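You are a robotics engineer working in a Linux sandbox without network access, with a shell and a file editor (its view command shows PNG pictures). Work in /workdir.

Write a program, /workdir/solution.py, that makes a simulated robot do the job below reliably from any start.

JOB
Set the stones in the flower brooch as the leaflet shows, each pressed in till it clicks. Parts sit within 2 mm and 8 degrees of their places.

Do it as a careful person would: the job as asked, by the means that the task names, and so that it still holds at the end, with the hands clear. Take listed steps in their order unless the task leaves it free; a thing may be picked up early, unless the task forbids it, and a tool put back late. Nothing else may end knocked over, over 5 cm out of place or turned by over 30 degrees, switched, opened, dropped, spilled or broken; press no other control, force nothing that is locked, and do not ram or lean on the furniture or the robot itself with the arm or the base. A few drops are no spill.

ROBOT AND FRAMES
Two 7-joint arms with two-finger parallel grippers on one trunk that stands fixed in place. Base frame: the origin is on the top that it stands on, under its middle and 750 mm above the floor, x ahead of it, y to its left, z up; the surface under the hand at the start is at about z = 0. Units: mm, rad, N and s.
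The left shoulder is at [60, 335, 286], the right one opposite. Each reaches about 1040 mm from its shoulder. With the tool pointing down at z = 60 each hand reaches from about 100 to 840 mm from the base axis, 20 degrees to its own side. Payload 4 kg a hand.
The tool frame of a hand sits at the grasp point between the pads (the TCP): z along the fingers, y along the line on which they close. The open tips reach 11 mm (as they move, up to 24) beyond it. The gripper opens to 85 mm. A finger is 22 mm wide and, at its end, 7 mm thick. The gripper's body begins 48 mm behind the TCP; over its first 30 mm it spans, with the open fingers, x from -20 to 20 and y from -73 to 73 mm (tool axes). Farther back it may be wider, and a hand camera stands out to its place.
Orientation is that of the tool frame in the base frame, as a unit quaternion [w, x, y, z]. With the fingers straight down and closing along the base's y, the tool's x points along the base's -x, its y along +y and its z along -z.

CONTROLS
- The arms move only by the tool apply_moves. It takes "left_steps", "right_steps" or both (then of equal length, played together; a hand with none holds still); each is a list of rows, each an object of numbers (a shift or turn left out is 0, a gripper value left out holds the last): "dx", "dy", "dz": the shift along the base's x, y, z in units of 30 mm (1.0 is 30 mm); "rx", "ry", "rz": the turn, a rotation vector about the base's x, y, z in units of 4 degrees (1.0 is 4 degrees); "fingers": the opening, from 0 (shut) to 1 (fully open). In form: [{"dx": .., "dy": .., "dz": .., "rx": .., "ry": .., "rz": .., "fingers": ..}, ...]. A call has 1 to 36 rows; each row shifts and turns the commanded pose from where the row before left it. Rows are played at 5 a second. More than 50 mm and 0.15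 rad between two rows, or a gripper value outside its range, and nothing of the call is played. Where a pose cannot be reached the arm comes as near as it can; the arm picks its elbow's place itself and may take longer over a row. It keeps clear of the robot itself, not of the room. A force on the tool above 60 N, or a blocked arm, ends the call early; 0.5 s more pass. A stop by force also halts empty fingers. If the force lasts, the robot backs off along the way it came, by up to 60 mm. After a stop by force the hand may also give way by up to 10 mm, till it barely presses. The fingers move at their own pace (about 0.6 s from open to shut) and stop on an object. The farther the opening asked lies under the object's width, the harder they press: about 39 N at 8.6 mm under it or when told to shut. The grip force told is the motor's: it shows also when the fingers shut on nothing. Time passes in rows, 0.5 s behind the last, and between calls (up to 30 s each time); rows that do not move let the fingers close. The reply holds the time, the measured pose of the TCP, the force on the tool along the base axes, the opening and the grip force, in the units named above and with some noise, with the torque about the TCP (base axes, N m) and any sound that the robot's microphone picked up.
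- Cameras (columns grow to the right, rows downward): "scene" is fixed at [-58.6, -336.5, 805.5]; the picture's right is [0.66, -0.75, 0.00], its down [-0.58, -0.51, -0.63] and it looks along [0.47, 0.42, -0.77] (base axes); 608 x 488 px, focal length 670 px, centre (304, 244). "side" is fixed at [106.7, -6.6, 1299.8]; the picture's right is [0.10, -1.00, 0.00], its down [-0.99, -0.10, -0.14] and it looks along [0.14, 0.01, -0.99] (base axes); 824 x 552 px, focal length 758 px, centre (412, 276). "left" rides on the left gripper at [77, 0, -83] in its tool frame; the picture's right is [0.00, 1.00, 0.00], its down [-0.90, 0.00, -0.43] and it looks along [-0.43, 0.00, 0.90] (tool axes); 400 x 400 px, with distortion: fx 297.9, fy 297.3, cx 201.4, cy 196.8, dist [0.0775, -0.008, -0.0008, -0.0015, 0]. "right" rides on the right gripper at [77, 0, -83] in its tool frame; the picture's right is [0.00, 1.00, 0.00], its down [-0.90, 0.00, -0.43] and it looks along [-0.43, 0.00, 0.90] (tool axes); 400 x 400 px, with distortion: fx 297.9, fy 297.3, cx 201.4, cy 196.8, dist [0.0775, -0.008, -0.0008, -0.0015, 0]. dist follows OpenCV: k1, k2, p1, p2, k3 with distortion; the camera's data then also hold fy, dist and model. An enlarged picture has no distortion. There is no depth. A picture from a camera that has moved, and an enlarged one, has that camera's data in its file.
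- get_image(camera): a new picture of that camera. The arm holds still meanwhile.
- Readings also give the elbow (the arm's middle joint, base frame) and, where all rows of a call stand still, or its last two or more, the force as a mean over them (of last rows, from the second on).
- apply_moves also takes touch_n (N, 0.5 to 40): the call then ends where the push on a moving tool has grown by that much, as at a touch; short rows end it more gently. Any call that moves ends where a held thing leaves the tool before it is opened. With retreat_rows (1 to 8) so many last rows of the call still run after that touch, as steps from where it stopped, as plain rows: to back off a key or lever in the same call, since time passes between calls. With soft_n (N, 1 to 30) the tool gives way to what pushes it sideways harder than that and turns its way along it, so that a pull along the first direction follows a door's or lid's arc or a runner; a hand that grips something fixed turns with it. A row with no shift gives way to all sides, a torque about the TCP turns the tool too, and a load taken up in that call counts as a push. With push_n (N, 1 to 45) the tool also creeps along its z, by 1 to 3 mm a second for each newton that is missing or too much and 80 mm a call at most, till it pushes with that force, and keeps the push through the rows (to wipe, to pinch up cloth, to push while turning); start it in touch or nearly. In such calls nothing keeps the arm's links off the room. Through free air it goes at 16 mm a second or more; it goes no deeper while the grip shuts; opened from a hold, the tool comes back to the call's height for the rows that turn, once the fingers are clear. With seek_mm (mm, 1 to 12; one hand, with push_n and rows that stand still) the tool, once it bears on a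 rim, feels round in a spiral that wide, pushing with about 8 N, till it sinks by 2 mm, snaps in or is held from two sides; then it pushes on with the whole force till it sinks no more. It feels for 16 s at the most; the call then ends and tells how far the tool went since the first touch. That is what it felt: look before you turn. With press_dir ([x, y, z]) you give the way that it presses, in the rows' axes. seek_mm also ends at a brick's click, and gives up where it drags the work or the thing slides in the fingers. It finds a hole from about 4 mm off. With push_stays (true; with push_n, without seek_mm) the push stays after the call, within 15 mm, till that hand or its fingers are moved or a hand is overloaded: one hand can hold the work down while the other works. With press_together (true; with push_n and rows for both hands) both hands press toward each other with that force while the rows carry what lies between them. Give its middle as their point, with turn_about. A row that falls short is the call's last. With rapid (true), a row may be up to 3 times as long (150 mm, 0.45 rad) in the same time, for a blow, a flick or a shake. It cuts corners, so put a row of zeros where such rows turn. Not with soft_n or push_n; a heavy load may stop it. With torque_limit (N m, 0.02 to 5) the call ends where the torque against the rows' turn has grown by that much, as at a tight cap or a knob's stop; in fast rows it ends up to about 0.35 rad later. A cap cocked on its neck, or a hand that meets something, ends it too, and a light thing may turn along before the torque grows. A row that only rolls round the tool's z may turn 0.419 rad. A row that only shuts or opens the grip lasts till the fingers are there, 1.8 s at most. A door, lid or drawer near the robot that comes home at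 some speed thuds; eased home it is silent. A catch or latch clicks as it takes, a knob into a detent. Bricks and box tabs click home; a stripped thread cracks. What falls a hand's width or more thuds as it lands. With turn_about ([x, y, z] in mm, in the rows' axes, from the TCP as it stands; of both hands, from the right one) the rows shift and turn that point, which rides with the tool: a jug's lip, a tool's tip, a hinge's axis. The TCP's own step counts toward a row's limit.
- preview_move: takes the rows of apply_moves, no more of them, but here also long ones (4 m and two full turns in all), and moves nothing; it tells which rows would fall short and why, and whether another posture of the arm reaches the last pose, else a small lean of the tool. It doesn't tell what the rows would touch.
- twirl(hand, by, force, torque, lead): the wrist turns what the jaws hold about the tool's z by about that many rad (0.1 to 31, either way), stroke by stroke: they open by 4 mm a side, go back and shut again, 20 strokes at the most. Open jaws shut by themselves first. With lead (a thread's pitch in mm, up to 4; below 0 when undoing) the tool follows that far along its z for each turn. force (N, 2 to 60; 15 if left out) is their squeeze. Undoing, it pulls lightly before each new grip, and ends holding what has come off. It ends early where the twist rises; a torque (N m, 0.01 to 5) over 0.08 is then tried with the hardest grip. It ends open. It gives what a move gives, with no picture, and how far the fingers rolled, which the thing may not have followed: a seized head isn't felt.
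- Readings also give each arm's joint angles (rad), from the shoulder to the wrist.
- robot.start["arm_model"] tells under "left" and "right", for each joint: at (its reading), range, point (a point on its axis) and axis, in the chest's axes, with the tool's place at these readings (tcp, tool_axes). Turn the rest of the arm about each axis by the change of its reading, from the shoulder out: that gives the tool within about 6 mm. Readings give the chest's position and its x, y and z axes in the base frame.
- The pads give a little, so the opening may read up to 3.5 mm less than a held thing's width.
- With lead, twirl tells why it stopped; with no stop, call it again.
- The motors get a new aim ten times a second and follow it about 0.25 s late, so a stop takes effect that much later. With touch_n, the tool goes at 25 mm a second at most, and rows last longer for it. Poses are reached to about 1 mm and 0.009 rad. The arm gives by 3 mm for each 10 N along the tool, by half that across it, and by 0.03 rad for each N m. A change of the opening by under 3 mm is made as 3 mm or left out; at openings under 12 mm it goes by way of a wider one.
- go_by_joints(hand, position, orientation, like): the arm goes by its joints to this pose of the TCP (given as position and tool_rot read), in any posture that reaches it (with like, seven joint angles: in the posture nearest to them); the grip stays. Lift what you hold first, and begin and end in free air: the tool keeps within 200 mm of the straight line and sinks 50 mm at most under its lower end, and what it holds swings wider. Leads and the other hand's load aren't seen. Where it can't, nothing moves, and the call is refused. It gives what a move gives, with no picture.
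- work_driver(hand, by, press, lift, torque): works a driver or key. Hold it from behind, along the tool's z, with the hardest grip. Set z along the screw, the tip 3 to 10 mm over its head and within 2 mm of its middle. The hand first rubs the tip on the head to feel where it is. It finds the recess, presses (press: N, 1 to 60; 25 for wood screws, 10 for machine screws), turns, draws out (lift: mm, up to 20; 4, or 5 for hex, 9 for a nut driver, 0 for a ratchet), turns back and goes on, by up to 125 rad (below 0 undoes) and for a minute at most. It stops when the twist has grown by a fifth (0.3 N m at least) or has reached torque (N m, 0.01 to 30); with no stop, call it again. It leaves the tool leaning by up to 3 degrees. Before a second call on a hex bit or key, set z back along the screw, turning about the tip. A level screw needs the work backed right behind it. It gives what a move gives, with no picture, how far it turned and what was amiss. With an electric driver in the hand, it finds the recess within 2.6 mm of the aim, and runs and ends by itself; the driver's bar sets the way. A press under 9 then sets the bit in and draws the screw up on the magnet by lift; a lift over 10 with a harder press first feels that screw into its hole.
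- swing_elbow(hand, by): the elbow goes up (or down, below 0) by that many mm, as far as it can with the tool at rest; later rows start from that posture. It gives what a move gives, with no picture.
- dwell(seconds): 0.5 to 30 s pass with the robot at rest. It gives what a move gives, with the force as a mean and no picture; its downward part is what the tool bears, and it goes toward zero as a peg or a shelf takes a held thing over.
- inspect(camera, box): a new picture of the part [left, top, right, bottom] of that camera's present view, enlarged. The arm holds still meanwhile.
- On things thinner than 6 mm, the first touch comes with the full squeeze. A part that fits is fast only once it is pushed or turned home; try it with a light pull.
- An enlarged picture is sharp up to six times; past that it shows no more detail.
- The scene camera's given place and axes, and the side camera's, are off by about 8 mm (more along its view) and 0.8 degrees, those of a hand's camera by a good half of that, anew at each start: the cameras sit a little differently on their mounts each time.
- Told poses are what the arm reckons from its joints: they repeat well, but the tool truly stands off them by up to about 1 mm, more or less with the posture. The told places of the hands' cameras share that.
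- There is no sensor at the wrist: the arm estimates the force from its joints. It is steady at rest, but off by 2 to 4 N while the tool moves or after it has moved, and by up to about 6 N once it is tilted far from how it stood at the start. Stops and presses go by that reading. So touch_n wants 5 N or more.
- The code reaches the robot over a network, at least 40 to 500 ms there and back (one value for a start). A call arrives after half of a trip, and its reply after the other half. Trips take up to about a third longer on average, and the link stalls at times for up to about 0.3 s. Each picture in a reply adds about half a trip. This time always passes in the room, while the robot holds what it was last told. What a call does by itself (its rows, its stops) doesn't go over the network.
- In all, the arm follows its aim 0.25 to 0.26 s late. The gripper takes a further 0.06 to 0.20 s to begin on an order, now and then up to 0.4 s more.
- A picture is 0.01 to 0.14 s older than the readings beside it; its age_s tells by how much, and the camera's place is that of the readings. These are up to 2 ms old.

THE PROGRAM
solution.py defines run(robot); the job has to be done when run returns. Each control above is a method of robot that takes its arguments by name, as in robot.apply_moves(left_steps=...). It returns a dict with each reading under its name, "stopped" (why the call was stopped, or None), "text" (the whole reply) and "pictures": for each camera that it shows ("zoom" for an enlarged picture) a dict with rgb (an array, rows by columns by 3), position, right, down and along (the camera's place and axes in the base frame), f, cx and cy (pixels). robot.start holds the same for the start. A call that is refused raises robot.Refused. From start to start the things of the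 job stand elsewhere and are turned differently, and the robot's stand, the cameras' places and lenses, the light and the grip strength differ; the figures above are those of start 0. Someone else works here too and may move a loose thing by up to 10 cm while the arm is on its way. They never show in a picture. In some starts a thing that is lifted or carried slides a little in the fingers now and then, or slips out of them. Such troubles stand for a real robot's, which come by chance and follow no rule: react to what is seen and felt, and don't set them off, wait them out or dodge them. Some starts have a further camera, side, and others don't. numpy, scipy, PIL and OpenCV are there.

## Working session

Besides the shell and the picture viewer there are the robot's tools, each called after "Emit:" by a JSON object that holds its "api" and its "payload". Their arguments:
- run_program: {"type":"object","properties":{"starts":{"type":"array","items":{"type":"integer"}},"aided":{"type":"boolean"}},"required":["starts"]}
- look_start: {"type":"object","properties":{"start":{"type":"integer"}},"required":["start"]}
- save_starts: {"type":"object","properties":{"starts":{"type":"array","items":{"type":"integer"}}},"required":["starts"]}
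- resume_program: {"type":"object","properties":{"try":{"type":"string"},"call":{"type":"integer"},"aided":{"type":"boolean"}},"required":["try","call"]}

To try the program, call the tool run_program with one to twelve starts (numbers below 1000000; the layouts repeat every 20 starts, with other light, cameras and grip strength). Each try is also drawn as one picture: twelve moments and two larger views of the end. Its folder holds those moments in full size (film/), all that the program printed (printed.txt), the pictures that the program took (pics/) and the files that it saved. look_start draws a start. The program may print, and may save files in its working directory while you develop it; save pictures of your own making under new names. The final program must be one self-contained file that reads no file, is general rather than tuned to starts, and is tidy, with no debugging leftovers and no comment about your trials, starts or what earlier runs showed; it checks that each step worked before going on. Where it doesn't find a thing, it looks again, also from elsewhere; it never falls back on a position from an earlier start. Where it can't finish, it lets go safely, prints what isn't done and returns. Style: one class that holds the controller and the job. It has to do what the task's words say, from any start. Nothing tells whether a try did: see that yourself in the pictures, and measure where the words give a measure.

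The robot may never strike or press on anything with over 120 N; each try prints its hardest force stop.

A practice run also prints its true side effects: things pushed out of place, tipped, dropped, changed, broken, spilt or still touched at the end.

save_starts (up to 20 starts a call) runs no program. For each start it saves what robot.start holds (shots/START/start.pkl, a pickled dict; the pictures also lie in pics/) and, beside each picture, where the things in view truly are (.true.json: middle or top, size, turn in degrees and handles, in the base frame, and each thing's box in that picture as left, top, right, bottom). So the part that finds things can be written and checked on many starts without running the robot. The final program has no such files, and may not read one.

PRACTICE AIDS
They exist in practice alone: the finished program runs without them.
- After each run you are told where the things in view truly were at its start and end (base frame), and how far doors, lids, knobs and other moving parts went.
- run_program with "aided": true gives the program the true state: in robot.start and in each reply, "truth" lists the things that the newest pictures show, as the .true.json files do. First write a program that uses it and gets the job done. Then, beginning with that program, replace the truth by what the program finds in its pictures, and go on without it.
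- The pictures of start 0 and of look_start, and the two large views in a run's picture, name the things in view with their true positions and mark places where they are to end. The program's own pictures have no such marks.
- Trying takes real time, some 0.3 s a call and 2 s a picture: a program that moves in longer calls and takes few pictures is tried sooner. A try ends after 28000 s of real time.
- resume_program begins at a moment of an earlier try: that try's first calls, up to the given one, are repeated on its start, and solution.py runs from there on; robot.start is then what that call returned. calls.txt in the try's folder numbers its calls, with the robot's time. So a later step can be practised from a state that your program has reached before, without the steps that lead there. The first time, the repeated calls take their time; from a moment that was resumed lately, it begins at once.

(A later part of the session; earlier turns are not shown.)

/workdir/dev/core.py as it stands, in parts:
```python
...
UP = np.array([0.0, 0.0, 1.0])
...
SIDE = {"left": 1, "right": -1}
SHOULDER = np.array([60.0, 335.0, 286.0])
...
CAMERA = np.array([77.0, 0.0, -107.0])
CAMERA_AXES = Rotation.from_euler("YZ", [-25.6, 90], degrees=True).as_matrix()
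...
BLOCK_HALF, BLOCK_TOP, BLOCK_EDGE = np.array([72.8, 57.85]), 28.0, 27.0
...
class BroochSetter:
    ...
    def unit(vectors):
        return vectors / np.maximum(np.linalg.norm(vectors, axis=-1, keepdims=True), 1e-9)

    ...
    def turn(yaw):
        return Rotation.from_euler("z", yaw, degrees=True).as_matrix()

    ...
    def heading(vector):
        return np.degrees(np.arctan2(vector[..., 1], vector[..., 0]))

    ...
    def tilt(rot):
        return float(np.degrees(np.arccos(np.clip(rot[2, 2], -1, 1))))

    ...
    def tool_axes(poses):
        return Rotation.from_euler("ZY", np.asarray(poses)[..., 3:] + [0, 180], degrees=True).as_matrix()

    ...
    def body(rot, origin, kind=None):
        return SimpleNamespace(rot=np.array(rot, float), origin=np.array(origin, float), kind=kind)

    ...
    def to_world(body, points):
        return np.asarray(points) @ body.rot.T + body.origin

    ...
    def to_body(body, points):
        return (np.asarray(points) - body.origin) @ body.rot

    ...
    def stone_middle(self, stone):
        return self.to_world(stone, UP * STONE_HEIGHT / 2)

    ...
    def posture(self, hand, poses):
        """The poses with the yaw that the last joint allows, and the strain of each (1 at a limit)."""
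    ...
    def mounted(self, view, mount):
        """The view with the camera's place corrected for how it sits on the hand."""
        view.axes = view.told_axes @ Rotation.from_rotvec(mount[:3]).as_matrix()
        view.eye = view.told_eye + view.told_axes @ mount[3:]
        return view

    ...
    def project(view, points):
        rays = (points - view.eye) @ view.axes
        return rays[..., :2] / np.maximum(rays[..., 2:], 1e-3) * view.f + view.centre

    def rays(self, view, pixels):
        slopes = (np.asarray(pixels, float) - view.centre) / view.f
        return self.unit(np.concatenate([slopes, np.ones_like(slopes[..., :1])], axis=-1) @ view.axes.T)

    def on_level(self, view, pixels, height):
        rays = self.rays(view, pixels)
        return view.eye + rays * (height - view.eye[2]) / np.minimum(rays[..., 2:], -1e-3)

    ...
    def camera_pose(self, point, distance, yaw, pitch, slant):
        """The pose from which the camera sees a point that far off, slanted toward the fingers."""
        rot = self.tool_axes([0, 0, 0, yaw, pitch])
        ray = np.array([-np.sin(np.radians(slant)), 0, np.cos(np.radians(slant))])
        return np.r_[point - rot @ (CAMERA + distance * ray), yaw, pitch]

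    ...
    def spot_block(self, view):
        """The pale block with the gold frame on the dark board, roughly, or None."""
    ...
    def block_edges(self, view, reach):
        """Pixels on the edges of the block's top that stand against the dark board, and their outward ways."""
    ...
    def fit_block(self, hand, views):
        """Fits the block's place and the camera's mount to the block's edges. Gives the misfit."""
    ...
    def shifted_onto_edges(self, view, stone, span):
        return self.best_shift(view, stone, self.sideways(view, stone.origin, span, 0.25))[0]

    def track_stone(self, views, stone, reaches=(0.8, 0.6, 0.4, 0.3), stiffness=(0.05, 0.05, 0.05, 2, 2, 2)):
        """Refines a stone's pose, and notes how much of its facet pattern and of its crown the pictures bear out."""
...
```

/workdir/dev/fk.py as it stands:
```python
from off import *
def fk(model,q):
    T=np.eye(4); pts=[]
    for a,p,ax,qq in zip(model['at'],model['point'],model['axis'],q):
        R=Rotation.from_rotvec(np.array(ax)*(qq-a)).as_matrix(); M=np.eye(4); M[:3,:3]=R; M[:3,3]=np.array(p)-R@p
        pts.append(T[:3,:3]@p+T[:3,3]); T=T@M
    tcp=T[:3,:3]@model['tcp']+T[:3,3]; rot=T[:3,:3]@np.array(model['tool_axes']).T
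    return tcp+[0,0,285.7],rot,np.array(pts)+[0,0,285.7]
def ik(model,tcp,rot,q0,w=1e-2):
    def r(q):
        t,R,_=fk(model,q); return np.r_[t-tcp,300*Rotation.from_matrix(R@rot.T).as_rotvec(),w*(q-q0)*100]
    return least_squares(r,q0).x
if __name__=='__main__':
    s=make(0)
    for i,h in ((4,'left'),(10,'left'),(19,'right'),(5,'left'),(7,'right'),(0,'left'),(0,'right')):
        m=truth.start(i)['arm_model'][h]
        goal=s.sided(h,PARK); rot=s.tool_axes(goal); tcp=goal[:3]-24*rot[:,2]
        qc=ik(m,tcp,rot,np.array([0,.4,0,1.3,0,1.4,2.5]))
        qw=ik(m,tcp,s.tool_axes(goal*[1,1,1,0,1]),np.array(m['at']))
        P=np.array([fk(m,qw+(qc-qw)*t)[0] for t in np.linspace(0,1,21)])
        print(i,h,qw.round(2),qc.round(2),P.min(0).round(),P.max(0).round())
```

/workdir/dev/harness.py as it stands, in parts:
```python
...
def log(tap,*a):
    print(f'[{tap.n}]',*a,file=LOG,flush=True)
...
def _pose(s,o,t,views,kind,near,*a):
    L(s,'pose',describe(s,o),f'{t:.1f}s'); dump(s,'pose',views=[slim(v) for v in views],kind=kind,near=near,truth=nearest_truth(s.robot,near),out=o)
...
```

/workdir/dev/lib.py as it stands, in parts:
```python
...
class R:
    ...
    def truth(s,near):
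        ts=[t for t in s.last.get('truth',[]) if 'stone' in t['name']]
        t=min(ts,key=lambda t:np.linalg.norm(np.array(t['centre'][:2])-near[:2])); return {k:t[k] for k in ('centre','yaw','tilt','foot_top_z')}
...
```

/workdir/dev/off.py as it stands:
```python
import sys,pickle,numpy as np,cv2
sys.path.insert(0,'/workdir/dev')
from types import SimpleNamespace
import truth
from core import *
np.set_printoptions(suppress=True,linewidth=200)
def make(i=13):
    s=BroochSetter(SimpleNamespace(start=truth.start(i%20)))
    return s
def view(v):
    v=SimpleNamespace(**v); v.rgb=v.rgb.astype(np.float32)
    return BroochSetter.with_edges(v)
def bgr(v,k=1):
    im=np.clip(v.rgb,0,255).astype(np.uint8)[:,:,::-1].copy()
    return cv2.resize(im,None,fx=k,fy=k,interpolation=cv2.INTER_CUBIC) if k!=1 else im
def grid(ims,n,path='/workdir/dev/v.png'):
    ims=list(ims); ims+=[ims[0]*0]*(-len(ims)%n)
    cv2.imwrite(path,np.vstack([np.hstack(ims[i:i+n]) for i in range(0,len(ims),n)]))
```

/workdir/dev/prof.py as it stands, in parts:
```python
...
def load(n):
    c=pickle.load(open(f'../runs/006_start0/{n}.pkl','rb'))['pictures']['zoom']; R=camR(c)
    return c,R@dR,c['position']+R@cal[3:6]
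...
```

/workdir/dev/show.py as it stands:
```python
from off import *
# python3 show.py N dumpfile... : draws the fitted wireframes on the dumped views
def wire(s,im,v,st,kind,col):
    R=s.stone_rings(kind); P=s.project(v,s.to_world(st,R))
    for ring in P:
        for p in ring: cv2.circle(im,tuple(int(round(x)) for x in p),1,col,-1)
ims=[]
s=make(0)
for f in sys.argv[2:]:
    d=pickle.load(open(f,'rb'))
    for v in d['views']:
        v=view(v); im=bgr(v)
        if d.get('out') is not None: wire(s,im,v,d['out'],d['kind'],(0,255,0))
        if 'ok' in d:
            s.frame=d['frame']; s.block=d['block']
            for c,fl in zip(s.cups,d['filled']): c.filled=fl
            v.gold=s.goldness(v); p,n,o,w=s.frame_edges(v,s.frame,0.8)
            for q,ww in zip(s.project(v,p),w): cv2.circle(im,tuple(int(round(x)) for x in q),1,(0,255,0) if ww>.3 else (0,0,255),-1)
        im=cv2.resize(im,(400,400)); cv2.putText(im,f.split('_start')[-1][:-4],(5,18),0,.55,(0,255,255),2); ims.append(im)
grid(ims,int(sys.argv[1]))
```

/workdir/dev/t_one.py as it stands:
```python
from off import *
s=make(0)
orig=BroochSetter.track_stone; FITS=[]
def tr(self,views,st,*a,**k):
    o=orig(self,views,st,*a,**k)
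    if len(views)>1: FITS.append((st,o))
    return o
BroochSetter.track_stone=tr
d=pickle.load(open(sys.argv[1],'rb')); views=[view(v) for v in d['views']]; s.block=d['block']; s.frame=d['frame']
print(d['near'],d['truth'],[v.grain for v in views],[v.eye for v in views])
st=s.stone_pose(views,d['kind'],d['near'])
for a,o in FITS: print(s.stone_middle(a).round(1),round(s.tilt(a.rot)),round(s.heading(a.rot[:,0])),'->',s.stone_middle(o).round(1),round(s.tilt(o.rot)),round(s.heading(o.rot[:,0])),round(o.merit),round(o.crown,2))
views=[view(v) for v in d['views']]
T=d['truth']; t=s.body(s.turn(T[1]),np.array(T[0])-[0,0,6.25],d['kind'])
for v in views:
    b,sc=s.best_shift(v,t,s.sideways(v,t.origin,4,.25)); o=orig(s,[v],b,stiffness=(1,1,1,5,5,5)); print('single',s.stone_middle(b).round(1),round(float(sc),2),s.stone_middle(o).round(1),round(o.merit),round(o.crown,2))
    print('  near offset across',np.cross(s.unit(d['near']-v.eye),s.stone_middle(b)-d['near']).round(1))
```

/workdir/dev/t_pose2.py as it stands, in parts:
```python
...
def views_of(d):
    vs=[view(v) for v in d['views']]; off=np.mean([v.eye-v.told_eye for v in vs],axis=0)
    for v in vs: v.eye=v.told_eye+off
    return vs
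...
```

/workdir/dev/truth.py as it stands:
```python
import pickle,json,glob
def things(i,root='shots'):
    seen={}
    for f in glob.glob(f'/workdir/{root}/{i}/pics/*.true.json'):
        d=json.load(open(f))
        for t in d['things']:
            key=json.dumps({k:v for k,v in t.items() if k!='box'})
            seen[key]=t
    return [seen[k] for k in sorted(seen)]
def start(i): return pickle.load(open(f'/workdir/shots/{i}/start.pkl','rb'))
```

```bash
cd /workdir/dev && python3 show.py 4 ../runs/014_start7/d0064_pose.pkl ../runs/015_start16/d0200_pose.pkl ../runs/015_start6/d0110_pose.pkl ../runs/013_start4/d0524_pose.pkl; grep -A3 -B3 '^\[200\] pose' ../runs/015_start16/log.txt | cut -c1-200; grep -A8 '^\[64\] pose' ../runs/014_start7/log.txt | cut -c1-200; python3 t_one.py ../runs/014_start7/d0064_pose.pkl | tail -22
```

```text
[191] TRAVEL FAILED right [ 252.4  -79.8   58.  -149.6    0. ] from [347.9 -28.8  58.3 -47.    0. ]
[191]   INSERT FAILED 12.8
[193] == try 4 purple False  t=275
[200] pose purple mid [337.2 -31.5  27.4] tilt 91 yaw -77 low 18.6 merit 39/0.69 | truth [[331.0, -35.0, 37.0], -90.0, 0] 2.2s
[200] EXAMINE FAILED purple [345. -26.  35.] -1.0
[200] == try 4 purple False  t=281
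[206] pose purple mid [372.1 -15.5  19.1] tilt 0 yaw 10 low 12.8 merit 77/0.71 | truth [[372.0, -17.0, 18.0], 40.0, 0] 2.2s
[64] pose pink mid [ 343.4 -103.2   19.2] tilt 1 yaw 21 low 12.8 merit 41/0.51 | truth [[344.0, -103.0, 18.0], 22.0, 0] 1.8s
[65]   plan ('right', [343.4, -103.1, 16.6, -128.5, 0.0], 28.1, 'SET', [280.5, -35.0, 36.8, -151.0, 0.0], 0.0) 0.1s
[68]    pre shift [ 0.39  0.99 -0.45] pink mid [ 343.8 -102.2   18.1] tilt 0 yaw 21 low 11.8 merit 113/0.91 | truth [[344.0, -103.0, 18.0], 22.0, 0]
[69]      feel 8.0 left 0.0 off [ 0.54 -0.53 -0.7 ] z 15.9 [-0.7, 0.1, 0.2]
[71]   pick [ 0.09 -0.    3.6 ] 18.1 22.5
[73]    frame True [-0.34 -0.77 -0.01] [-0.01  0.03 -0.17] 144
[74]    grip shift [-0.7   0.92  0.02] pink mid [217.4 -69.1  60. ] tilt 0 yaw -1 low 53.7 merit 82/0.73 | truth [[217.0, -70.0, 59.0], 0.0, 0]
[76]      feel 8.0 left 0.0 off [ 0.91 -0.06 -0.68] z 40.6 [-0.4, -0.5, -0.5]
[77]      feel 6.0 left 5.7 off [-0.13  0.08  5.72] z 36.5 [-0.4, 1.1, 1.0]
[344.1 -98.9  13.4] 80 37 -> [344.1 -98.5  13.8] 79 37 -2 0.27
[347.9 -99.7   7.8] 80 21 -> [ 348.9 -100.     5.9] 84 26 1 0.35
[ 347.7 -100.8    9.1] 81 56 -> [ 347.7 -100.6    9.3] 80 58 5 0.41
[ 347.7 -100.6    9.3] 80 58 -> [ 347.6 -100.4    9.6] 82 66 3 0.36
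[345.5 -99.   11. ] 140 -1 -> [345.  -99.8  10.1] 145 -4 7 0.0
[ 342.7 -102.5   15.8] 160 -129 -> [ 343.4 -103.2   16.7] 154 -131 6 0.0
[345.2 -99.4  11.8] 140 47 -> [344.6 -99.9  11.9] 140 46 13 0.36
[ 346.9 -101.5    9.4] 140 167 -> [ 346.6 -101.4   10.3] 139 169 3 0.0
[343.3 -99.   15. ] 160 108 -> [343.4 -98.7  15.8] 159 108 5 0.0
[344.6 -99.9  11.9] 140 46 -> [344.9 -99.6  11.9] 141 48 13 0.38
[344.9 -99.6  11.9] 141 48 -> [345.  -99.5  11.8] 142 50 14 0.43
[344.7 -99.1  13.4] 170 50 -> [ 344.7 -100.1   13.8] 176 48 15 0.0
[ 343.3 -101.5   15.8] 170 180 -> [ 343.  -101.9   16.4] 160 178 7 0.0
[ 343.3 -101.5   15.8] 170 170 -> [ 343.3 -101.7   16.4] 169 170 3 0.0
[346.6 -99.6   7. ] 170 170 -> [ 345.8 -100.1    8.5] 174 172 5 0.0
[344.9 -98.7  15. ] 170 60 -> [344.4 -98.7  15.3] 163 51 9 0.0
[ 344.7 -100.1   13.8] 176 48 -> [345.1 -99.6  14.2] 176 52 18 0.0
[345.1 -99.6  14.2] 176 52 -> [345.1 -99.5  14.9] 177 53 20 0.0
single [ 345.  -100.4   18. ] 3.36 [ 344.9 -100.5   18.1] 83 0.8
  near offset across [ 0.8 -0.2  0. ]
single [ 344.1 -103.6   18.3] 3.98 [ 344.  -103.5   18.2] 102 0.85
  near offset across [-1.8  0.9 -1.4]
```

View /workdir/dev/v.png

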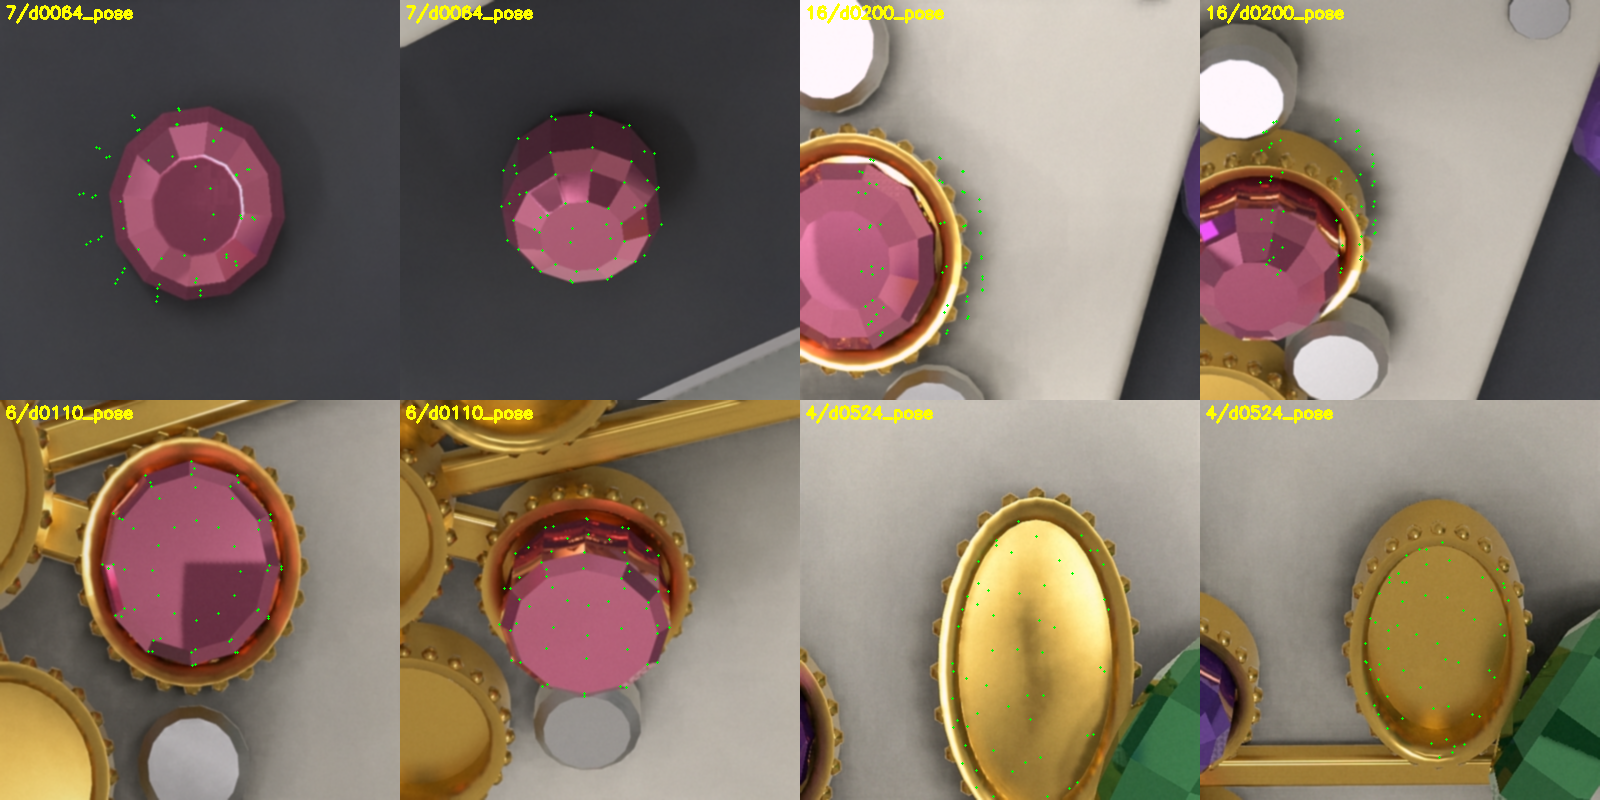

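```bash
cd /workdir/dev && cat > t_epi.py <<'E'
from off import *
import glob,collections
from t_pose2 import views_of
s=make(0)
out=collections.defaultdict(list)
for f in sorted(glob.glob('../runs/01[2-9]_start*/d*_pose.pkl')):
    d=pickle.load(open(f,'rb')); o=d['out']; T=d['truth']
    if o is None or not T or T[2]>3 or s.tilt(o.rot)>5 or np.linalg.norm(np.array(T[0])-s.stone_middle(o))>5: continue
    vs=views_of(d); ms=[]
    for v in vs:
        b=s.track_stone([v],s.shifted_onto_edges(v,o,4.5),stiffness=(1,1,1,5,5,5)); ms.append(s.stone_middle(b))
    n=s.unit(np.cross(ms[0]-vs[0].eye,ms[0]-vs[1].eye))
    out[f.split('/')[2],d['hand']].append(round(float((ms[1]-ms[0])@n),1))
for k,v in out.items():
    m=[l.split(']',1)[1].strip() for l in open(f'../runs/{k[0]}/log.txt') if 'mount '+k[1] in l][-1]
    print(k[0],v,m)
E
python3 t_epi.py
```

```text
013_start10 [0.1, -0.1, 0.3, 0.1, -0.1, -0.0] mount left 6 0.2 [ 0.13 -0.17  0.14] [-2.3  0.9 -0.3] [291.15  48.45   0.01] -0.02
013_start10 [0.3, 0.4, 0.4] mount right 6 0.2 [0.05 0.2  0.17] [-3.   3.1  0.9] [288.45  48.99   0.38] -0.08
013_start4 [0.1, 0.2, 0.1, 0.0, 0.1, -0.0, 0.1, -0.1, 0.1, 0.3, 0.4, -0.1, 0.0] mount right 6 0.23 [-0.3   0.23  0.41] [  0.2   2.  -11.7] [241.    49.2   -0.02] -0.03
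013_start4 [-0.8, -0.2, -0.5, -0.5, -0.6, -0.4] mount left 6 0.43 [-0.17 -0.15 -0.27] [  0.9  -3.3 -10.3] [239.6   50.57  -0.19] 0.21
014_start14 [-0.3, -0.1, -0.4, 0.2] mount left 6 0.11 [-0.35 -0.17 -0.17] [-1.4  0.5 -0.5] [289.84  50.57   0.13] 0.02
014_start14 [-0.3, -0.3, -0.5, -0.1, -0.0, -0.3] mount right 6 0.23 [ 0.28  0.04 -0.08] [ 1.4 -3.8  7.9] [290.84  49.59   0.52] 0.1
014_start19 [-0.0, -0.4, -0.4, -0.1, -0.0, -0.4, -0.1, 0.0] mount right 6 0.1 [ 0.34 -0.05 -0.77] [-6.   0.2  7.1] [240.98 -49.16   0.05] 0.04
014_start19 [0.0, -0.0, 0.1] mount left 6 0.12 [0.42 0.14 0.28] [ 0.1  1.7 11.6] [239.34 -49.75   0.18] 0.04
014_start2 [-0.1, 0.1, -0.3] mount right 6 0.12 [ 0.33  0.11 -0.34] [ 6.7 -1.6 -4.2] [289.   -49.22   0.49] 0.09
014_start2 [0.1, -0.3, 0.1, -0.1, 0.1] mount left 6 0.15 [ 0.21 -0.33  0.51] [-5.  -0.9  4.2] [289.34 -50.78   0.57] 0.05
014_start5 [-1.1, -1.4, -1.0, -0.8, -0.8, -0.9, -1.3] mount left 6 0.26 [ 0.48  0.05 -0.66] [ -2.2   0.7 -11.3] [289.89  50.89   1.7 ] 0.55
014_start5 [-0.0] mount right 6 0.16 [-0.01  0.18  0.23] [ 0.9 -0.3 -5.8] [289.74  48.98   0.29] 0.04
014_start7 [2.1, 1.8, 1.8, 1.9, 2.0] mount right 6 0.39 [-0.   -0.2   1.12] [-0.8  1.8 -8.3] [240.38 -48.66  -0.1 ] -0.96
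014_start7 [0.0, -0.2, 0.2, 0.1] mount left 6 0.25 [-0.25 -0.18  0.13] [ 7.7 -3.1  2.1] [238.86 -50.23   0.23] -0.05
015_start11 [-0.0, -0.5, -0.1, -0.6, -0.1] mount left 6 0.1 [-0.05  0.16 -0.01] [1.6 0.6 4.5] [ 240.5  -101.59    0.02] 0.12
015_start11 [0.9, 0.4, 0.6] mount right 6 0.23 [0.02 0.83 0.13] [-4.9  2.2  4.2] [238.82 -99.4    0.32] -0.31
015_start12 [-0.1, -0.0, -0.0, 0.0, -0.4, -0.2, -0.2] mount right 6 0.22 [-0.04  0.32  0.16] [ 1.8 -1.6  7.3] [289.77 -49.42   0.44] 0.03
015_start12 [-0.0] mount left 6 0.14 [-0.1   0.39  0.05] [5.2 2.9 5.5] [289.52 -50.51   0.3 ] -0.03
015_start15 [-0.0, 0.0, -0.1, -0.2, 0.0, 0.2] mount right 6 0.17 [ 0.32 -0.17 -0.07] [ 0.9 -2.2  2.8] [290.25 -50.71  -0.01] 0.03
015_start15 [0.1, -0.2, -0.2, 0.0] mount left 6 0.15 [-0.01  0.   -0.15] [ 2.  -3.  -2.8] [291.34 -49.56  -0.07] 0.07
015_start16 [0.2, 0.0, -0.1, -0.2, 0.4] mount right 6 0.15 [ 0.11 -0.16 -0.17] [ 1.2 -3.6 -7.6] [289.8  -48.96   0.74] -0.01
015_start16 [-0.1, 0.0, -0.3, -0.4, -0.4] mount left 6 0.29 [-0.22  0.12 -0.52] [-4.2 -2.   7.3] [290.62 -50.84  -0.19] 0.07
015_start17 [-0.1, 0.3, 0.1, -0.1] mount left 6 0.24 [0.64 0.17 0.14] [-0.6 -2.2  2.7] [239.19 -48.38   0.56] 0.06
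015_start17 [0.5, 0.3, 0.1, 0.2] mount right 6 0.21 [-0.14 -0.01  0.37] [-3.9  0.3 -4.1] [241.02 -49.47   0.28] -0.16
015_start3 [-0.5, -0.6, -0.2, -0.4, -0.5, -1.0, -0.4, -0.6] mount left 6 0.38 [ 0.69  0.22 -0.03] [-3.2 -0.4 -5.7] [239.94  -0.63   0.05] 0.29
015_start3 [0.1, 0.1, -0.0, 0.1] mount right 6 0.11 [-0.36  0.09 -0.07] [ 1.4 -6.4 -2. ] [239.3    0.67   0.26] -0.0
015_start6 [0.2, 0.1, 0.1, 0.4, -0.1, 0.1, 0.1] mount left 6 0.19 [ 0.2  -0.6   0.18] [ 1.6  5.5 -6.7] [289.25  50.75   0.1 ] -0.07
015_start6 [-0.1, 0.3, 0.6, -0.1, 0.3] mount right 6 0.23 [ 0.14  0.25 -0.08] [-5.1  1.8 -4.8] [290.93  50.08   0.  ] -0.0
015_start8 [-0.4, 0.1, -0.1, -0.0, 0.0, -0.4, -0.1, -0.1] mount left 6 0.24 [ 0.19  0.27 -0.04] [  0.5   2.5 -11. ] [291.56 -99.73  -0.12] 0.07
015_start8 [-0.3, -0.4] mount right 6 0.25 [-0.12  0.22  0.28] [-6.1  4.2  0.7] [ 288.99 -100.9     1.68] 0.17
```

```bash
cd /workdir/dev && ls ../runs/014_start7/pics | head -30; ls ../runs/014_start7/pics | wc -l; cat t_cal2.py | head -50; cat showcal.py
```

```text
000_left.json
000_left.png
000_right.json
000_right.png
000_scene.json
000_scene.png
000_side.json
000_side.png
009_zoom.json
009_zoom.png
013_zoom.json
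013_zoom.png
016_zoom.json
016_zoom.png
020_zoom.json
020_zoom.png
023_zoom.json
023_zoom.png
027_zoom.json
027_zoom.png
030_zoom.json
030_zoom.png
034_zoom.json
034_zoom.png
037_zoom.json
037_zoom.png
041_zoom.json
041_zoom.png
044_zoom.json
044_zoom.png
168
from off import *
d=pickle.load(open('/workdir/runs/007_start13/d0019_cal.pkl','rb'))
s=make(); s.block=s.body(s.turn(2),[284,55,0]); views=[]
for v,p in d['sightings']:
    views.append(s.mounted(view(v),s.mount['right'])); m=s.fit_block('right',views,True)
edges=[s.block_edges(v,2.5) for v in views]
SCREWS = np.array([[x * 63.8, y * 48.9, 28.3] for x, y in ((-1, -1), (-1, 1), (1, 1), (1, -1))])
for wz,free in ((1.5,0),(1.5,1),(0.1,1),(10,1),(0.1,2),(10,2)):
    def mis(x):
        b=s.body(s.turn(x[0]),x[1:4]); e=[]
        for v,(p,w) in zip(views,edges):
            s.mounted(v,x[4:10]); l=s.to_body(b,s.on_level(v,p,x[3]+28))
            e.append((l*w).sum(1)-np.abs(w[:,:2])@(BLOCK_HALF+(free>0)*x[10]+(free>1)*x[11]*np.array([1,-1])))
        return np.r_[np.concatenate(e),x[3]*wz,x[4:7]*30,x[7:10]*.06,x[10:]*.01]
    f=least_squares(mis,np.r_[0,289,50,0,np.zeros(8)],x_scale='jac'); x=f.x
    print(wz,free,x[:4].round(2),np.degrees(x[4:7]).round(2),x[7:].round(2),f.fun[:-9].std().round(3))
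    b=s.body(s.turn(x[0]),x[1:4]); mis(x)
    print('   screws',[(s.to_body(b,s.on_level(v,p,x[3]+28.3))-SCREWS)[:,:2].round(1).tolist() for v,(_,p) in list(zip(views,d['sightings']))[:2]])
print('joint')
good=[]
for v,(_,p) in zip(views,d['sightings']):
    e=np.linalg.norm((s.to_body(b,s.on_level(v,p,28.3))-SCREWS)[:,:2],axis=1); good.append(e<2)
for wz in (0.1,1.5):
    def mis(x):
        b=s.body(s.turn(x[0]),x[1:4]); e=[]
        for v,(p,w),(_,q),g in zip(views,edges,d['sightings'],good):
            s.mounted(v,x[4:10]); l=s.to_body(b,s.on_level(v,p,x[3]+28+x[12]))
            e.append((l*w).sum(1)-np.abs(w[:,:2])@(BLOCK_HALF+x[10:12]))
            e.append(2*(s.to_body(b,s.on_level(v,q,x[3]+28.3))-SCREWS)[g,:2].ravel())
        return np.r_[np.concatenate(e),x[3]*wz,x[4:7]*30,x[7:10]*.06,x[10:]*.01]
    f=least_squares(mis,np.r_[0,289,50,0,np.zeros(9)],x_scale='jac'); x=f.x
    print(wz,x[:4].round(2),np.degrees(x[4:7]).round(2),x[7:].round(2),f.fun[:-10].std().round(3))
import pickle,sys,cv2,numpy as np
d=pickle.load(open(sys.argv[1],'rb'))
ims=[]
for v,p in d['sightings']:
    im=np.clip(v['rgb'].astype(np.float32),0,255).astype(np.uint8)[:,:,::-1].copy()
    print(im.shape,v['f'],v['centre'])
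    for q in p: cv2.circle(im,tuple(int(round(x)) for x in q),6,(0,0,255),1)
    ims.append(cv2.resize(im,(400,400)))
ims+=[ims[0]*0]*(-len(ims)%4)
cv2.imwrite('dev/v.png',np.vstack([np.hstack(ims[i:i+4]) for i in range(0,len(ims),4)]))
```

```bash
cd /workdir/dev && cat ../runs/014_start7/pics/013_zoom.json; cat > t_cal3.py <<'E'
from off import *
import glob,json
def load(s,f,gains=None):
    j=json.load(open(f[:-3]+'json')); rgb=cv2.imread(f)[:,:,::-1].astype(np.float32)
    axes=Rotation.from_matrix(np.c_[j['right'],j['down'],j['along']]).as_matrix()
    v=SimpleNamespace(rgb=cv2.GaussianBlur(rgb,(0,0),0.8),f=j['f'],centre=np.array([j['cx'],j['cy']])-.5,told_axes=axes,told_eye=np.array(j['position'],float))
    return s.mounted(v,np.zeros(6))
def cal_views(s,run,hand):
    fs=sorted(glob.glob(f'/workdir/runs/{run}/pics/*_zoom.png'),key=lambda f:int(f.split('/')[-1].split('_')[0]))
    k=0 if hand=='right' else 9
    return [load(s,f) for f in fs[k:k+7]]
if __name__=='__main__':
    run,hand=sys.argv[1:3]
    s=make(0); vs=cal_views(s,run,hand); s.block=s.spot_block(vs[0]); views=[]
    for v in vs[1:]:
        views.append(s.mounted(v,s.mount[hand])); m=s.fit_block(hand,views)
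        print(round(m,2),np.degrees(s.mount[hand][:3]).round(2),s.mount[hand][3:].round(1),s.block.origin.round(2),round(s.heading(s.block.rot[:,0]),2))
    ims=[]
    for v in views:
        p,w=s.block_edges(v,2.5); im=bgr(v)
        l=s.to_body(s.block,s.on_level(v,p,s.block.origin[2]+BLOCK_EDGE)); e=(l*w).sum(1)-np.abs(w[:,:2])@BLOCK_HALF
        print([(tuple(u[:2].tolist()),e[(w==u).all(1)][[0,-1]].round(1).tolist()) for u in np.unique(w,axis=0)])
        for q in p: cv2.circle(im,tuple(int(round(x)) for x in q),2,(0,0,255),-1)
        ims.append(cv2.resize(im,(480,480)))
    grid(ims,3)
E
python3 t_cal3.py 014_start7 right
```

```text
{"position": [207.4, -133.7, 368.5], "right": [0.3438, 0.939, -0.0068], "down": [0.939, -0.3438, 0.0071], "along": [0.0043, -0.0089, -1.0], "f": 654.6, "cx": 19.3, "cy": 209.0, "age_s": 0.027}0.09 [-0.4   0.04  0.  ] [-0.   0.  -7.9] [240.32 -46.03  -0.  ] 0.15
0.24 [-0.02 -0.71  0.15] [ 0.3  0.7 -8.8] [237.39 -49.98  -0.03] -0.14
0.24 [ 0.   -0.45  0.63] [ 1.3  2.6 -8.1] [240.64 -48.38  -0.06] -0.57
0.39 [ 0.21 -0.22  1.2 ] [-0.7  2.8 -7.8] [240.3  -48.68  -0.68] -1.06
0.47 [ 0.02 -0.23  1.07] [-0.5  2.  -8.1] [240.26 -48.74  -0.31] -0.9
0.39 [-0.   -0.2   1.12] [-0.8  1.8 -8.3] [240.38 -48.66  -0.1 ] -0.96
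[((-1, 0), [-0.2, -0.3]), ((0, 1), [-0.1, 0.5]), ((1, 0), [0.2, 0.3])]
[((0, -1), [0.4, -0.3]), ((0, 1), [-0.1, -0.3]), ((1, 0), [-1.3, -0.7])]
[((-1, 0), [-0.3, 0.1]), ((0, -1), [-0.3, -0.4])]
[((-1, 0), [-0.1, -0.1]), ((0, -1), [0.0, 0.2]), ((0, 1), [-0.1, -0.3]), ((1, 0), [0.1, 0.1])]
[((-1, 0), [0.6, 0.2]), ((0, -1), [-0.1, 0.3]), ((1, 0), [-0.3, -0.3])]
[((-1, 0), [0.1, -0.1]), ((0, -1), [0.1, 0.0]), ((0, 1), [0.1, 0.3]), ((1, 0), [0.2, 0.4])]
```

View /workdir/dev/v.png

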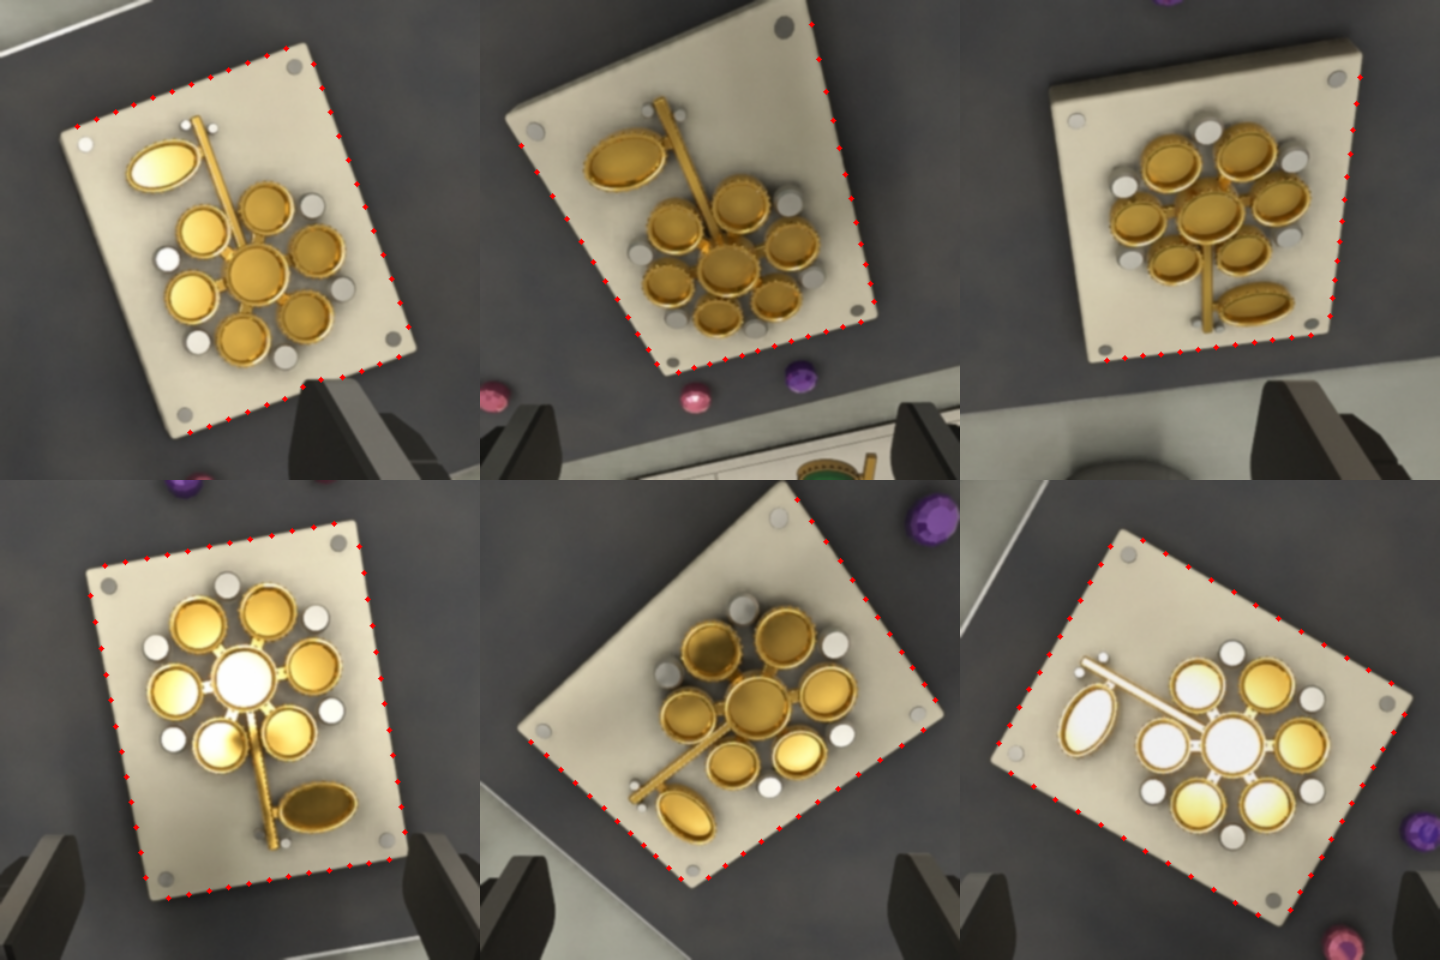

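```bash
cd /workdir/dev && cat > t_design.py <<'E'
from off import *
from fk import fk,ik
import itertools
s=make(0); M=truth.start(0)['arm_model']
D={
'old':[(20,25,340,25,95),(20,-12,210,15,0),(100,10,320,8,-90),(190,-12,330,25,90),(190,22,200,22,0),(130,0,210,20,0)],
'pairs8':[(20,20,320,25,90),(20,20,320,25,-90),(20,-12,210,15,0),(100,10,320,15,0),(190,-8,320,25,90),(190,-8,320,25,-90),(190,22,200,22,0),(130,0,210,20,0)],
'pairs7':[(20,20,320,25,90),(20,20,320,25,-90),(20,-12,210,18,0),(190,-8,320,25,90),(190,-8,320,25,-90),(190,22,200,22,0),(110,0,210,20,0)],
'pairs6':[(30,20,320,25,90),(30,20,320,25,-90),(30,-12,210,18,0),(180,-8,320,25,0),(180,22,200,22,0),(110,0,210,20,0)],
'near8':[(20,10,330,25,100),(20,10,330,25,-100),(20,0,190,22,0),(105,0,330,25,0),(105,0,190,22,0),(190,0,330,25,100),(190,0,330,25,-100),(190,10,190,22,0)],
}
Q={}
def joints(hand,pose):
    k=(hand,tuple(pose.round(1)))
    if k not in Q:
        rot=s.tool_axes(pose); span=pose[:2]-SHOULDER[:2]*[1,SIDE[hand]]
        q1=-np.arctan2(span[1],span[0])*SIDE[hand]
        q0=np.array([q1,.4,0,1.7,0,1.0,3.14-SIDE[hand]*np.radians(pose[3])-q1]); Q[k]=ik(M[hand],pose[:3]-24*rot[:,2],rot,q0)
    return Q[k]
def cam(hand,pose,dq,mount):
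    q=joints(hand,pose); t0,R0,_=fk(M[hand],q); t1,R1,_=fk(M[hand],q+dq)
    rot=s.tool_axes(pose); told=SimpleNamespace(told_axes=rot@CAMERA_AXES,told_eye=pose[:3]+rot@CAMERA,f=300.,centre=np.zeros(2))
    dR=R1@R0.T; tips=pose[:3]+t1-t0
    true=s.mounted(SimpleNamespace(told_axes=dR@rot@CAMERA_AXES,told_eye=tips+dR@rot@CAMERA,f=300.,centre=np.zeros(2)),mount)
    return told,true,tips
def trial(design,seed):
    rng=np.random.default_rng(seed); hand=['left','right'][seed%2]
    blk=s.body(np.eye(3),[rng.choice([240,290]),rng.choice([-100,-50,0,50]),0]); mount=np.r_[rng.normal(0,.005,3),rng.normal(0,[3,3,7])]; dq=rng.normal(0,.0013,7)
    mid=s.to_world(blk,UP*28); views=[]; E={}; worst=0
    for yaw,pitch,dist,slant,aside in design:
        pt=mid+s.turn(SIDE[hand]*yaw)[:,1]*SIDE[hand]*aside
        (pose,),(st,)=s.posture(hand,s.camera_pose(pt,dist,SIDE[hand]*yaw,pitch,slant)); worst=max(worst,st)
        told,true,_=cam(hand,pose,dq,mount)
        eye,half=s.to_body(blk,true.eye),np.r_[BLOCK_HALF,0]
        sides=[w for w in np.array([[1,0,0],[0,1,0],[-1,0,0],[0,-1,0]]) if eye@w<np.abs(w)@half]
        ways=np.repeat(sides,12,0); al=np.tile(np.linspace(-.85,.85,12),len(sides))[:,None]*np.cross(UP,ways)
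        P=s.to_world(blk,(ways+al)*half+UP*27+ways*np.repeat(rng.normal(0,.1,len(sides)),12)[:,None])
        px=s.project(true,P); ok=(np.abs(px)<198).all(1); E[id(told)]=(px[ok],ways[ok]); views.append(told)
    s.block_edges=lambda v,r:E[id(v)]; s.block=blk; s.mount[hand]=np.zeros(6)
    m=s.fit_block(hand,views)
    errs=[]
    for yaw,dx,dy in ((30,60,120),(100,-60,-100),(170,20,0)):
        p=blk.origin+[dx,dy*SIDE[hand],18]; pair,_=s.posture(hand,[s.camera_pose(p,180,SIDE[hand]*yaw,0,0),s.camera_pose(p,195,SIDE[hand]*yaw,0,35),np.r_[p,SIDE[hand]*yaw,0],np.r_[p+[0,0,30]+s.turn(SIDE[hand]*yaw)[:,0]*45,SIDE[hand]*yaw,0]])
        L=[]
        for pose in pair[[0,1,3]]:
            told,true,_=cam(hand,pose,dq,mount); s.mounted(told,s.mount[hand]); L.append((told.eye,s.rays(told,s.project(true,p)),s.on_level(told,s.project(true,p),18)))
        n=s.unit(np.cross(L[0][1],L[1][1])); mis=(L[1][0]-L[0][0])@n
        A=sum(np.eye(3)-np.outer(l[1],l[1]) for l in L[:2]); b=sum((np.eye(3)-np.outer(l[1],l[1]))@l[0] for l in L[:2]); est=np.linalg.solve(A,b)
        off=cam(hand,pair[2],dq,mount)[2]-pair[2][:3]
        errs.append([mis,np.linalg.norm((est+off-p)[:2]),(est+off-p)[2],np.linalg.norm((L[2][2]+off-p)[:2])])
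    return np.r_[m,s.heading(s.block.rot[:,0]),np.sqrt(np.mean(np.square(errs),0)),worst]
for k,d in D.items():
    R=np.array([trial(d,i) for i in range(48)])
    print(k,'misfit yaw mismatch xy z cupxy strain: rms',np.sqrt((R**2).mean(0)).round(2),'max',np.abs(R).max(0).round(2),flush=True)
E
time python3 t_design.py
```

```text
old misfit yaw mismatch xy z cupxy strain: rms [0.28 0.18 0.2  0.27 1.21 0.45 0.51] max [0.6  0.47 0.57 0.59 3.31 1.1  1.51]
pairs8 misfit yaw mismatch xy z cupxy strain: rms [0.28 0.12 0.24 0.27 1.36 0.49 0.82] max [0.69 0.31 0.76 0.56 3.88 1.29 2.21]
pairs7 misfit yaw mismatch xy z cupxy strain: rms [0.29 0.12 0.23 0.28 1.34 0.5  0.22] max [0.66 0.3  0.72 0.56 3.74 1.26 0.9 ]
pairs6 misfit yaw mismatch xy z cupxy strain: rms [0.3  0.13 0.26 0.25 1.47 0.43 0.39] max [0.75 0.31 0.77 0.61 4.11 1.12 1.34]
near8 misfit yaw mismatch xy z cupxy strain: rms [0.21 0.13 0.22 0.25 1.21 0.3  0.89] max [0.37 0.28 0.71 0.5  3.89 0.9  2.29]
real	0m18.296s
user	0m18.407s
sys	0m0.051s
```

```bash
cd /workdir/dev && cat > t_cal4.py <<'E'
from t_cal3 import *
for run,hand in (('014_start7','right'),('014_start5','left'),('015_start3','left'),('015_start11','right'),('013_start4','left'),('015_start8','right'),('015_start16','left'),('014_start19','right')):
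    s=make(0); vs=cal_views(s,run,hand); s.block=s.spot_block(vs[0]); views=vs[1:]
    for k in range(1,7): m=s.fit_block(hand,views[:k])
    b0,m0=s.block,s.mount[hand].copy()
    print(run,hand,round(m,2),round(s.heading(s.block.rot[:,0]),2))
    out=[]
    for k in range(6):
        s.block,s.mount[hand]=b0,m0.copy(); rest=[s.mounted(v,m0) for v in views[:k]+views[k+1:]]
        m=s.fit_block(hand,rest); v=s.mounted(views[k],s.mount[hand]); p,w=s.block_edges(v,6)
        def mis(x):
            v.eye=e0+x[:3]; l=s.to_body(s.block,s.on_level(v,p,s.block.origin[2]+BLOCK_EDGE)); return np.r_[(l*w).sum(1)-np.abs(w[:,:2])@BLOCK_HALF,x*.2]
        e0=v.eye.copy(); x=least_squares(mis,np.zeros(3),loss='soft_l1',f_scale=.3).x
        print('   without',k,'misfit %.2f yaw %.2f'%(m,s.heading(s.block.rot[:,0])),'view off',x.round(1))
E
python3 t_cal4.py; awk '$1<=52' ../runs/014_start7/joints.txt
```

```text
014_start7 right 0.39 -0.96
   without 0 misfit 0.39 yaw -0.83 view off [-0.6 -0.6 -0.2]
   without 1 misfit 0.31 yaw -1.08 view off [1.  0.2 0.4]
   without 2 misfit 0.44 yaw -0.68 view off [-0.2 -1.   0.6]
   without 3 misfit 0.25 yaw -0.69 view off [-0.3  0.8  0.2]
   without 4 misfit 0.37 yaw -1.09 view off [ 0.5  0.3 -0.2]
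   without 5 misfit 0.47 yaw -0.90 view off [-0.4 -0.1 -0.5]
014_start5 left 0.26 0.55
   without 0 misfit 0.27 yaw 0.35 view off [ 1.4 -2.5  1.3]
   without 1 misfit 0.46 yaw -0.16 view off [-1.6  2.1 -0.7]
   without 2 misfit 0.64 yaw -0.53 view off [ 1.2 -2.   0.9]
   without 3 misfit 0.57 yaw 0.25 view off [-0.8 -1.6 -2.4]
   without 4 misfit 0.58 yaw 0.03 view off [0.1 1.2 0.4]
   without 5 misfit 0.39 yaw 0.34 view off [-0.5  0.4 -0.6]
015_start3 left 0.38 0.29
   without 0 misfit 0.21 yaw 0.41 view off [ 0.7 -1.4  0.5]
   without 1 misfit 0.41 yaw 0.19 view off [-0.2  1.1 -0.3]
   without 2 misfit 0.37 yaw -0.54 view off [ 1.2 -2.2  1.1]
   without 3 misfit 0.43 yaw 0.29 view off [-0.5 -0.5 -0.9]
   without 4 misfit 0.31 yaw 0.19 view off [ 0.1  1.  -0.5]
   without 5 misfit 0.32 yaw 0.33 view off [-0.5 -0.1 -0.3]
015_start11 right 0.24 -0.3
   without 0 misfit 0.18 yaw -0.17 view off [ 0.6 -0.1  0.2]
   without 1 misfit 0.23 yaw -0.17 view off [-0.3  0.5  0.2]
   without 2 misfit 0.16 yaw -0.28 view off [ 0.7 -0.2 -0.7]
   without 3 misfit 0.22 yaw -0.43 view off [ 0.3 -0.4  0. ]
   without 4 misfit 0.20 yaw -0.33 view off [-0.4 -0.1 -0.3]
   without 5 misfit 0.22 yaw -0.15 view off [-0.4 -0.1  0. ]
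013_start4 left 0.43 0.21
   without 0 misfit 0.23 yaw -0.13 view off [-0.5  1.9 -1.1]
   without 1 misfit 0.38 yaw 0.16 view off [ 0.4 -0.4  0.5]
   without 2 misfit 0.16 yaw 0.19 view off [-0.   1.8  1.2]
   without 3 misfit 0.38 yaw 0.40 view off [ 0.2 -1.3  0.2]
   without 4 misfit 0.44 yaw 0.47 view off [ 0.1 -0.7  0. ]
   without 5 misfit 0.42 yaw 0.76 view off [ 0.5  0.  -0.3]
015_start8 right 0.25 0.17
   without 0 misfit 0.39 yaw 0.24 view off [ 0.8 -0.2  0. ]
   without 1 misfit 0.25 yaw 0.21 view off [-1.7  0.1 -0.4]
   without 2 misfit 0.31 yaw 0.23 view off [ 0.8 -0.   0.1]
   without 3 misfit 0.20 yaw 0.02 view off [ 0.6  0.5 -1. ]
   without 4 misfit 0.29 yaw 0.19 view off [ 0.2 -0.1  0.6]
   without 5 misfit 0.26 yaw 0.19 view off [-0.2 -0.3  0.3]
015_start16 left 0.29 0.07
   without 0 misfit 0.23 yaw 0.22 view off [-0.  -1.2 -0.4]
   without 1 misfit 0.21 yaw 0.02 view off [ 0.1  0.5 -0.7]
   without 2 misfit 0.22 yaw 0.05 view off [-0.3 -0.2  0.5]
   without 3 misfit 0.27 yaw -0.05 view off [-0.7 -0.2  0.3]
   without 4 misfit 0.32 yaw 0.09 view off [ 0.3 -0.1  0. ]
   without 5 misfit 0.21 yaw 0.02 view off [ 0.1  0.6 -0.5]
014_start19 right 0.1 0.04
   without 0 misfit 0.08 yaw 0.12 view off [ 0.2 -0.2 -0.4]
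   without 1 misfit 0.09 yaw 0.04 view off [-0.1  0.2  0. ]
   without 2 misfit 0.09 yaw -0.12 view off [-0.2 -0.4  0.3]
   without 3 misfit 0.08 yaw 0.03 view off [ 0.2 -0.3 -0. ]
   without 4 misfit 0.10 yaw 0.05 view off [0.1 0.1 0. ]
   without 5 misfit 0.10 yaw 0.04 view off [-0.1  0.  -0.1]
0 left [459.  34. 348.  -0.   0.] [0.63, 0.449, -0.01, 1.072, 0.003, 1.621, 2.503] 0.1 
1 left [470. 380. 390.  -0.   0.] [-0.635, 0.321, -0.766, 1.216, 0.222, 1.686, 3.061] 1.12 
3 right [ 502. -362.  320.   -0.    0.] [0.648, 0.466, 1.175, 1.389, -0.429, 1.559, -2.651] 1.22 
4 right [ 470. -380.  390.   -0.    0.] [0.653, 0.365, 1.211, 1.271, -0.349, 1.724, -2.662] 1.12 
6 right [334. -24. 300. -10.  25.] [0.426, 0.494, -0.293, 1.272, -0.19, 1.679, 2.265] 0.0 
9 right [ 229. -144.  238.  -20.   25.] [0.202, 0.161, -0.258, 1.951, -0.276, 1.354, 2.428] 0.13 
12 right [240. -47. 126. -20. -12.] [1.211, 0.291, -0.002, 2.128, 0.316, 0.747, 1.339] 0.0 
15 right [ 353.   25.  203. -190.  -12.] [1.122, 0.562, 0.606, 1.468, -0.463, 1.388, -0.614] 0.0 
18 right [ 207.  -41.  100. -190.   22.] [2.225, 0.508, 0.991, 2.264, -0.065, 0.541, -1.428] 0.0 
21 right [ 235.  -50.  118. -130.    0.] [1.22, 0.298, 0.267, 2.129, -0.124, 0.73, 0.002] 0.0 
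24 right [261. -85. 138. -60.  25.] [0.023, 0.307, -0.482, 2.225, -0.466, 0.712, 1.974] 0.0 
27 right [ 381. -150.  300.  -35.   25.] [-0.091, 0.384, -0.463, 1.468, -0.185, 1.578, 2.185] 0.0 
29 right [ 172. -137.  298.  -10.   35.] [-0.066, 0.18, -0.644, 1.857, -0.305, 1.599, 2.438] 0.21 
31 right [ 470. -380.  390.  -40.    0.] [-0.356, 0.262, -0.326, 1.223, 0.082, 1.67, 2.491] 0.21 
32 left [334.  24. 300.  10.  25.] [0.421, 0.492, -0.302, 1.278, -0.188, 1.672, 2.265] 0.0 
35 left [231.  42. 238.  20.  25.] [0.408, 0.286, -0.328, 1.799, -0.302, 1.293, 2.168] 0.0 
38 left [242. -55. 126.  20. -12.] [1.169, 0.48, -0.175, 1.82, 0.377, 0.906, 1.22] 0.0 
41 left [317.  27. 229. 100.  10.] [0.791, 0.166, 0.017, 1.878, -0.133, 0.965, 0.689] 0.0 
44 left [ 355. -127.  203.  190.  -12.] [1.023, 0.702, 0.283, 1.136, -0.358, 1.452, -0.909] 0.0 
47 left [209. -61. 100. 190.  22.] [1.906, 0.569, 0.576, 1.93, 0.127, 0.723, -1.676] 0.0 
50 left [237. -52. 118. 130.   0.] [1.136, 0.466, 0.002, 1.838, -0.002, 0.843, -0.258] 0.0 
```

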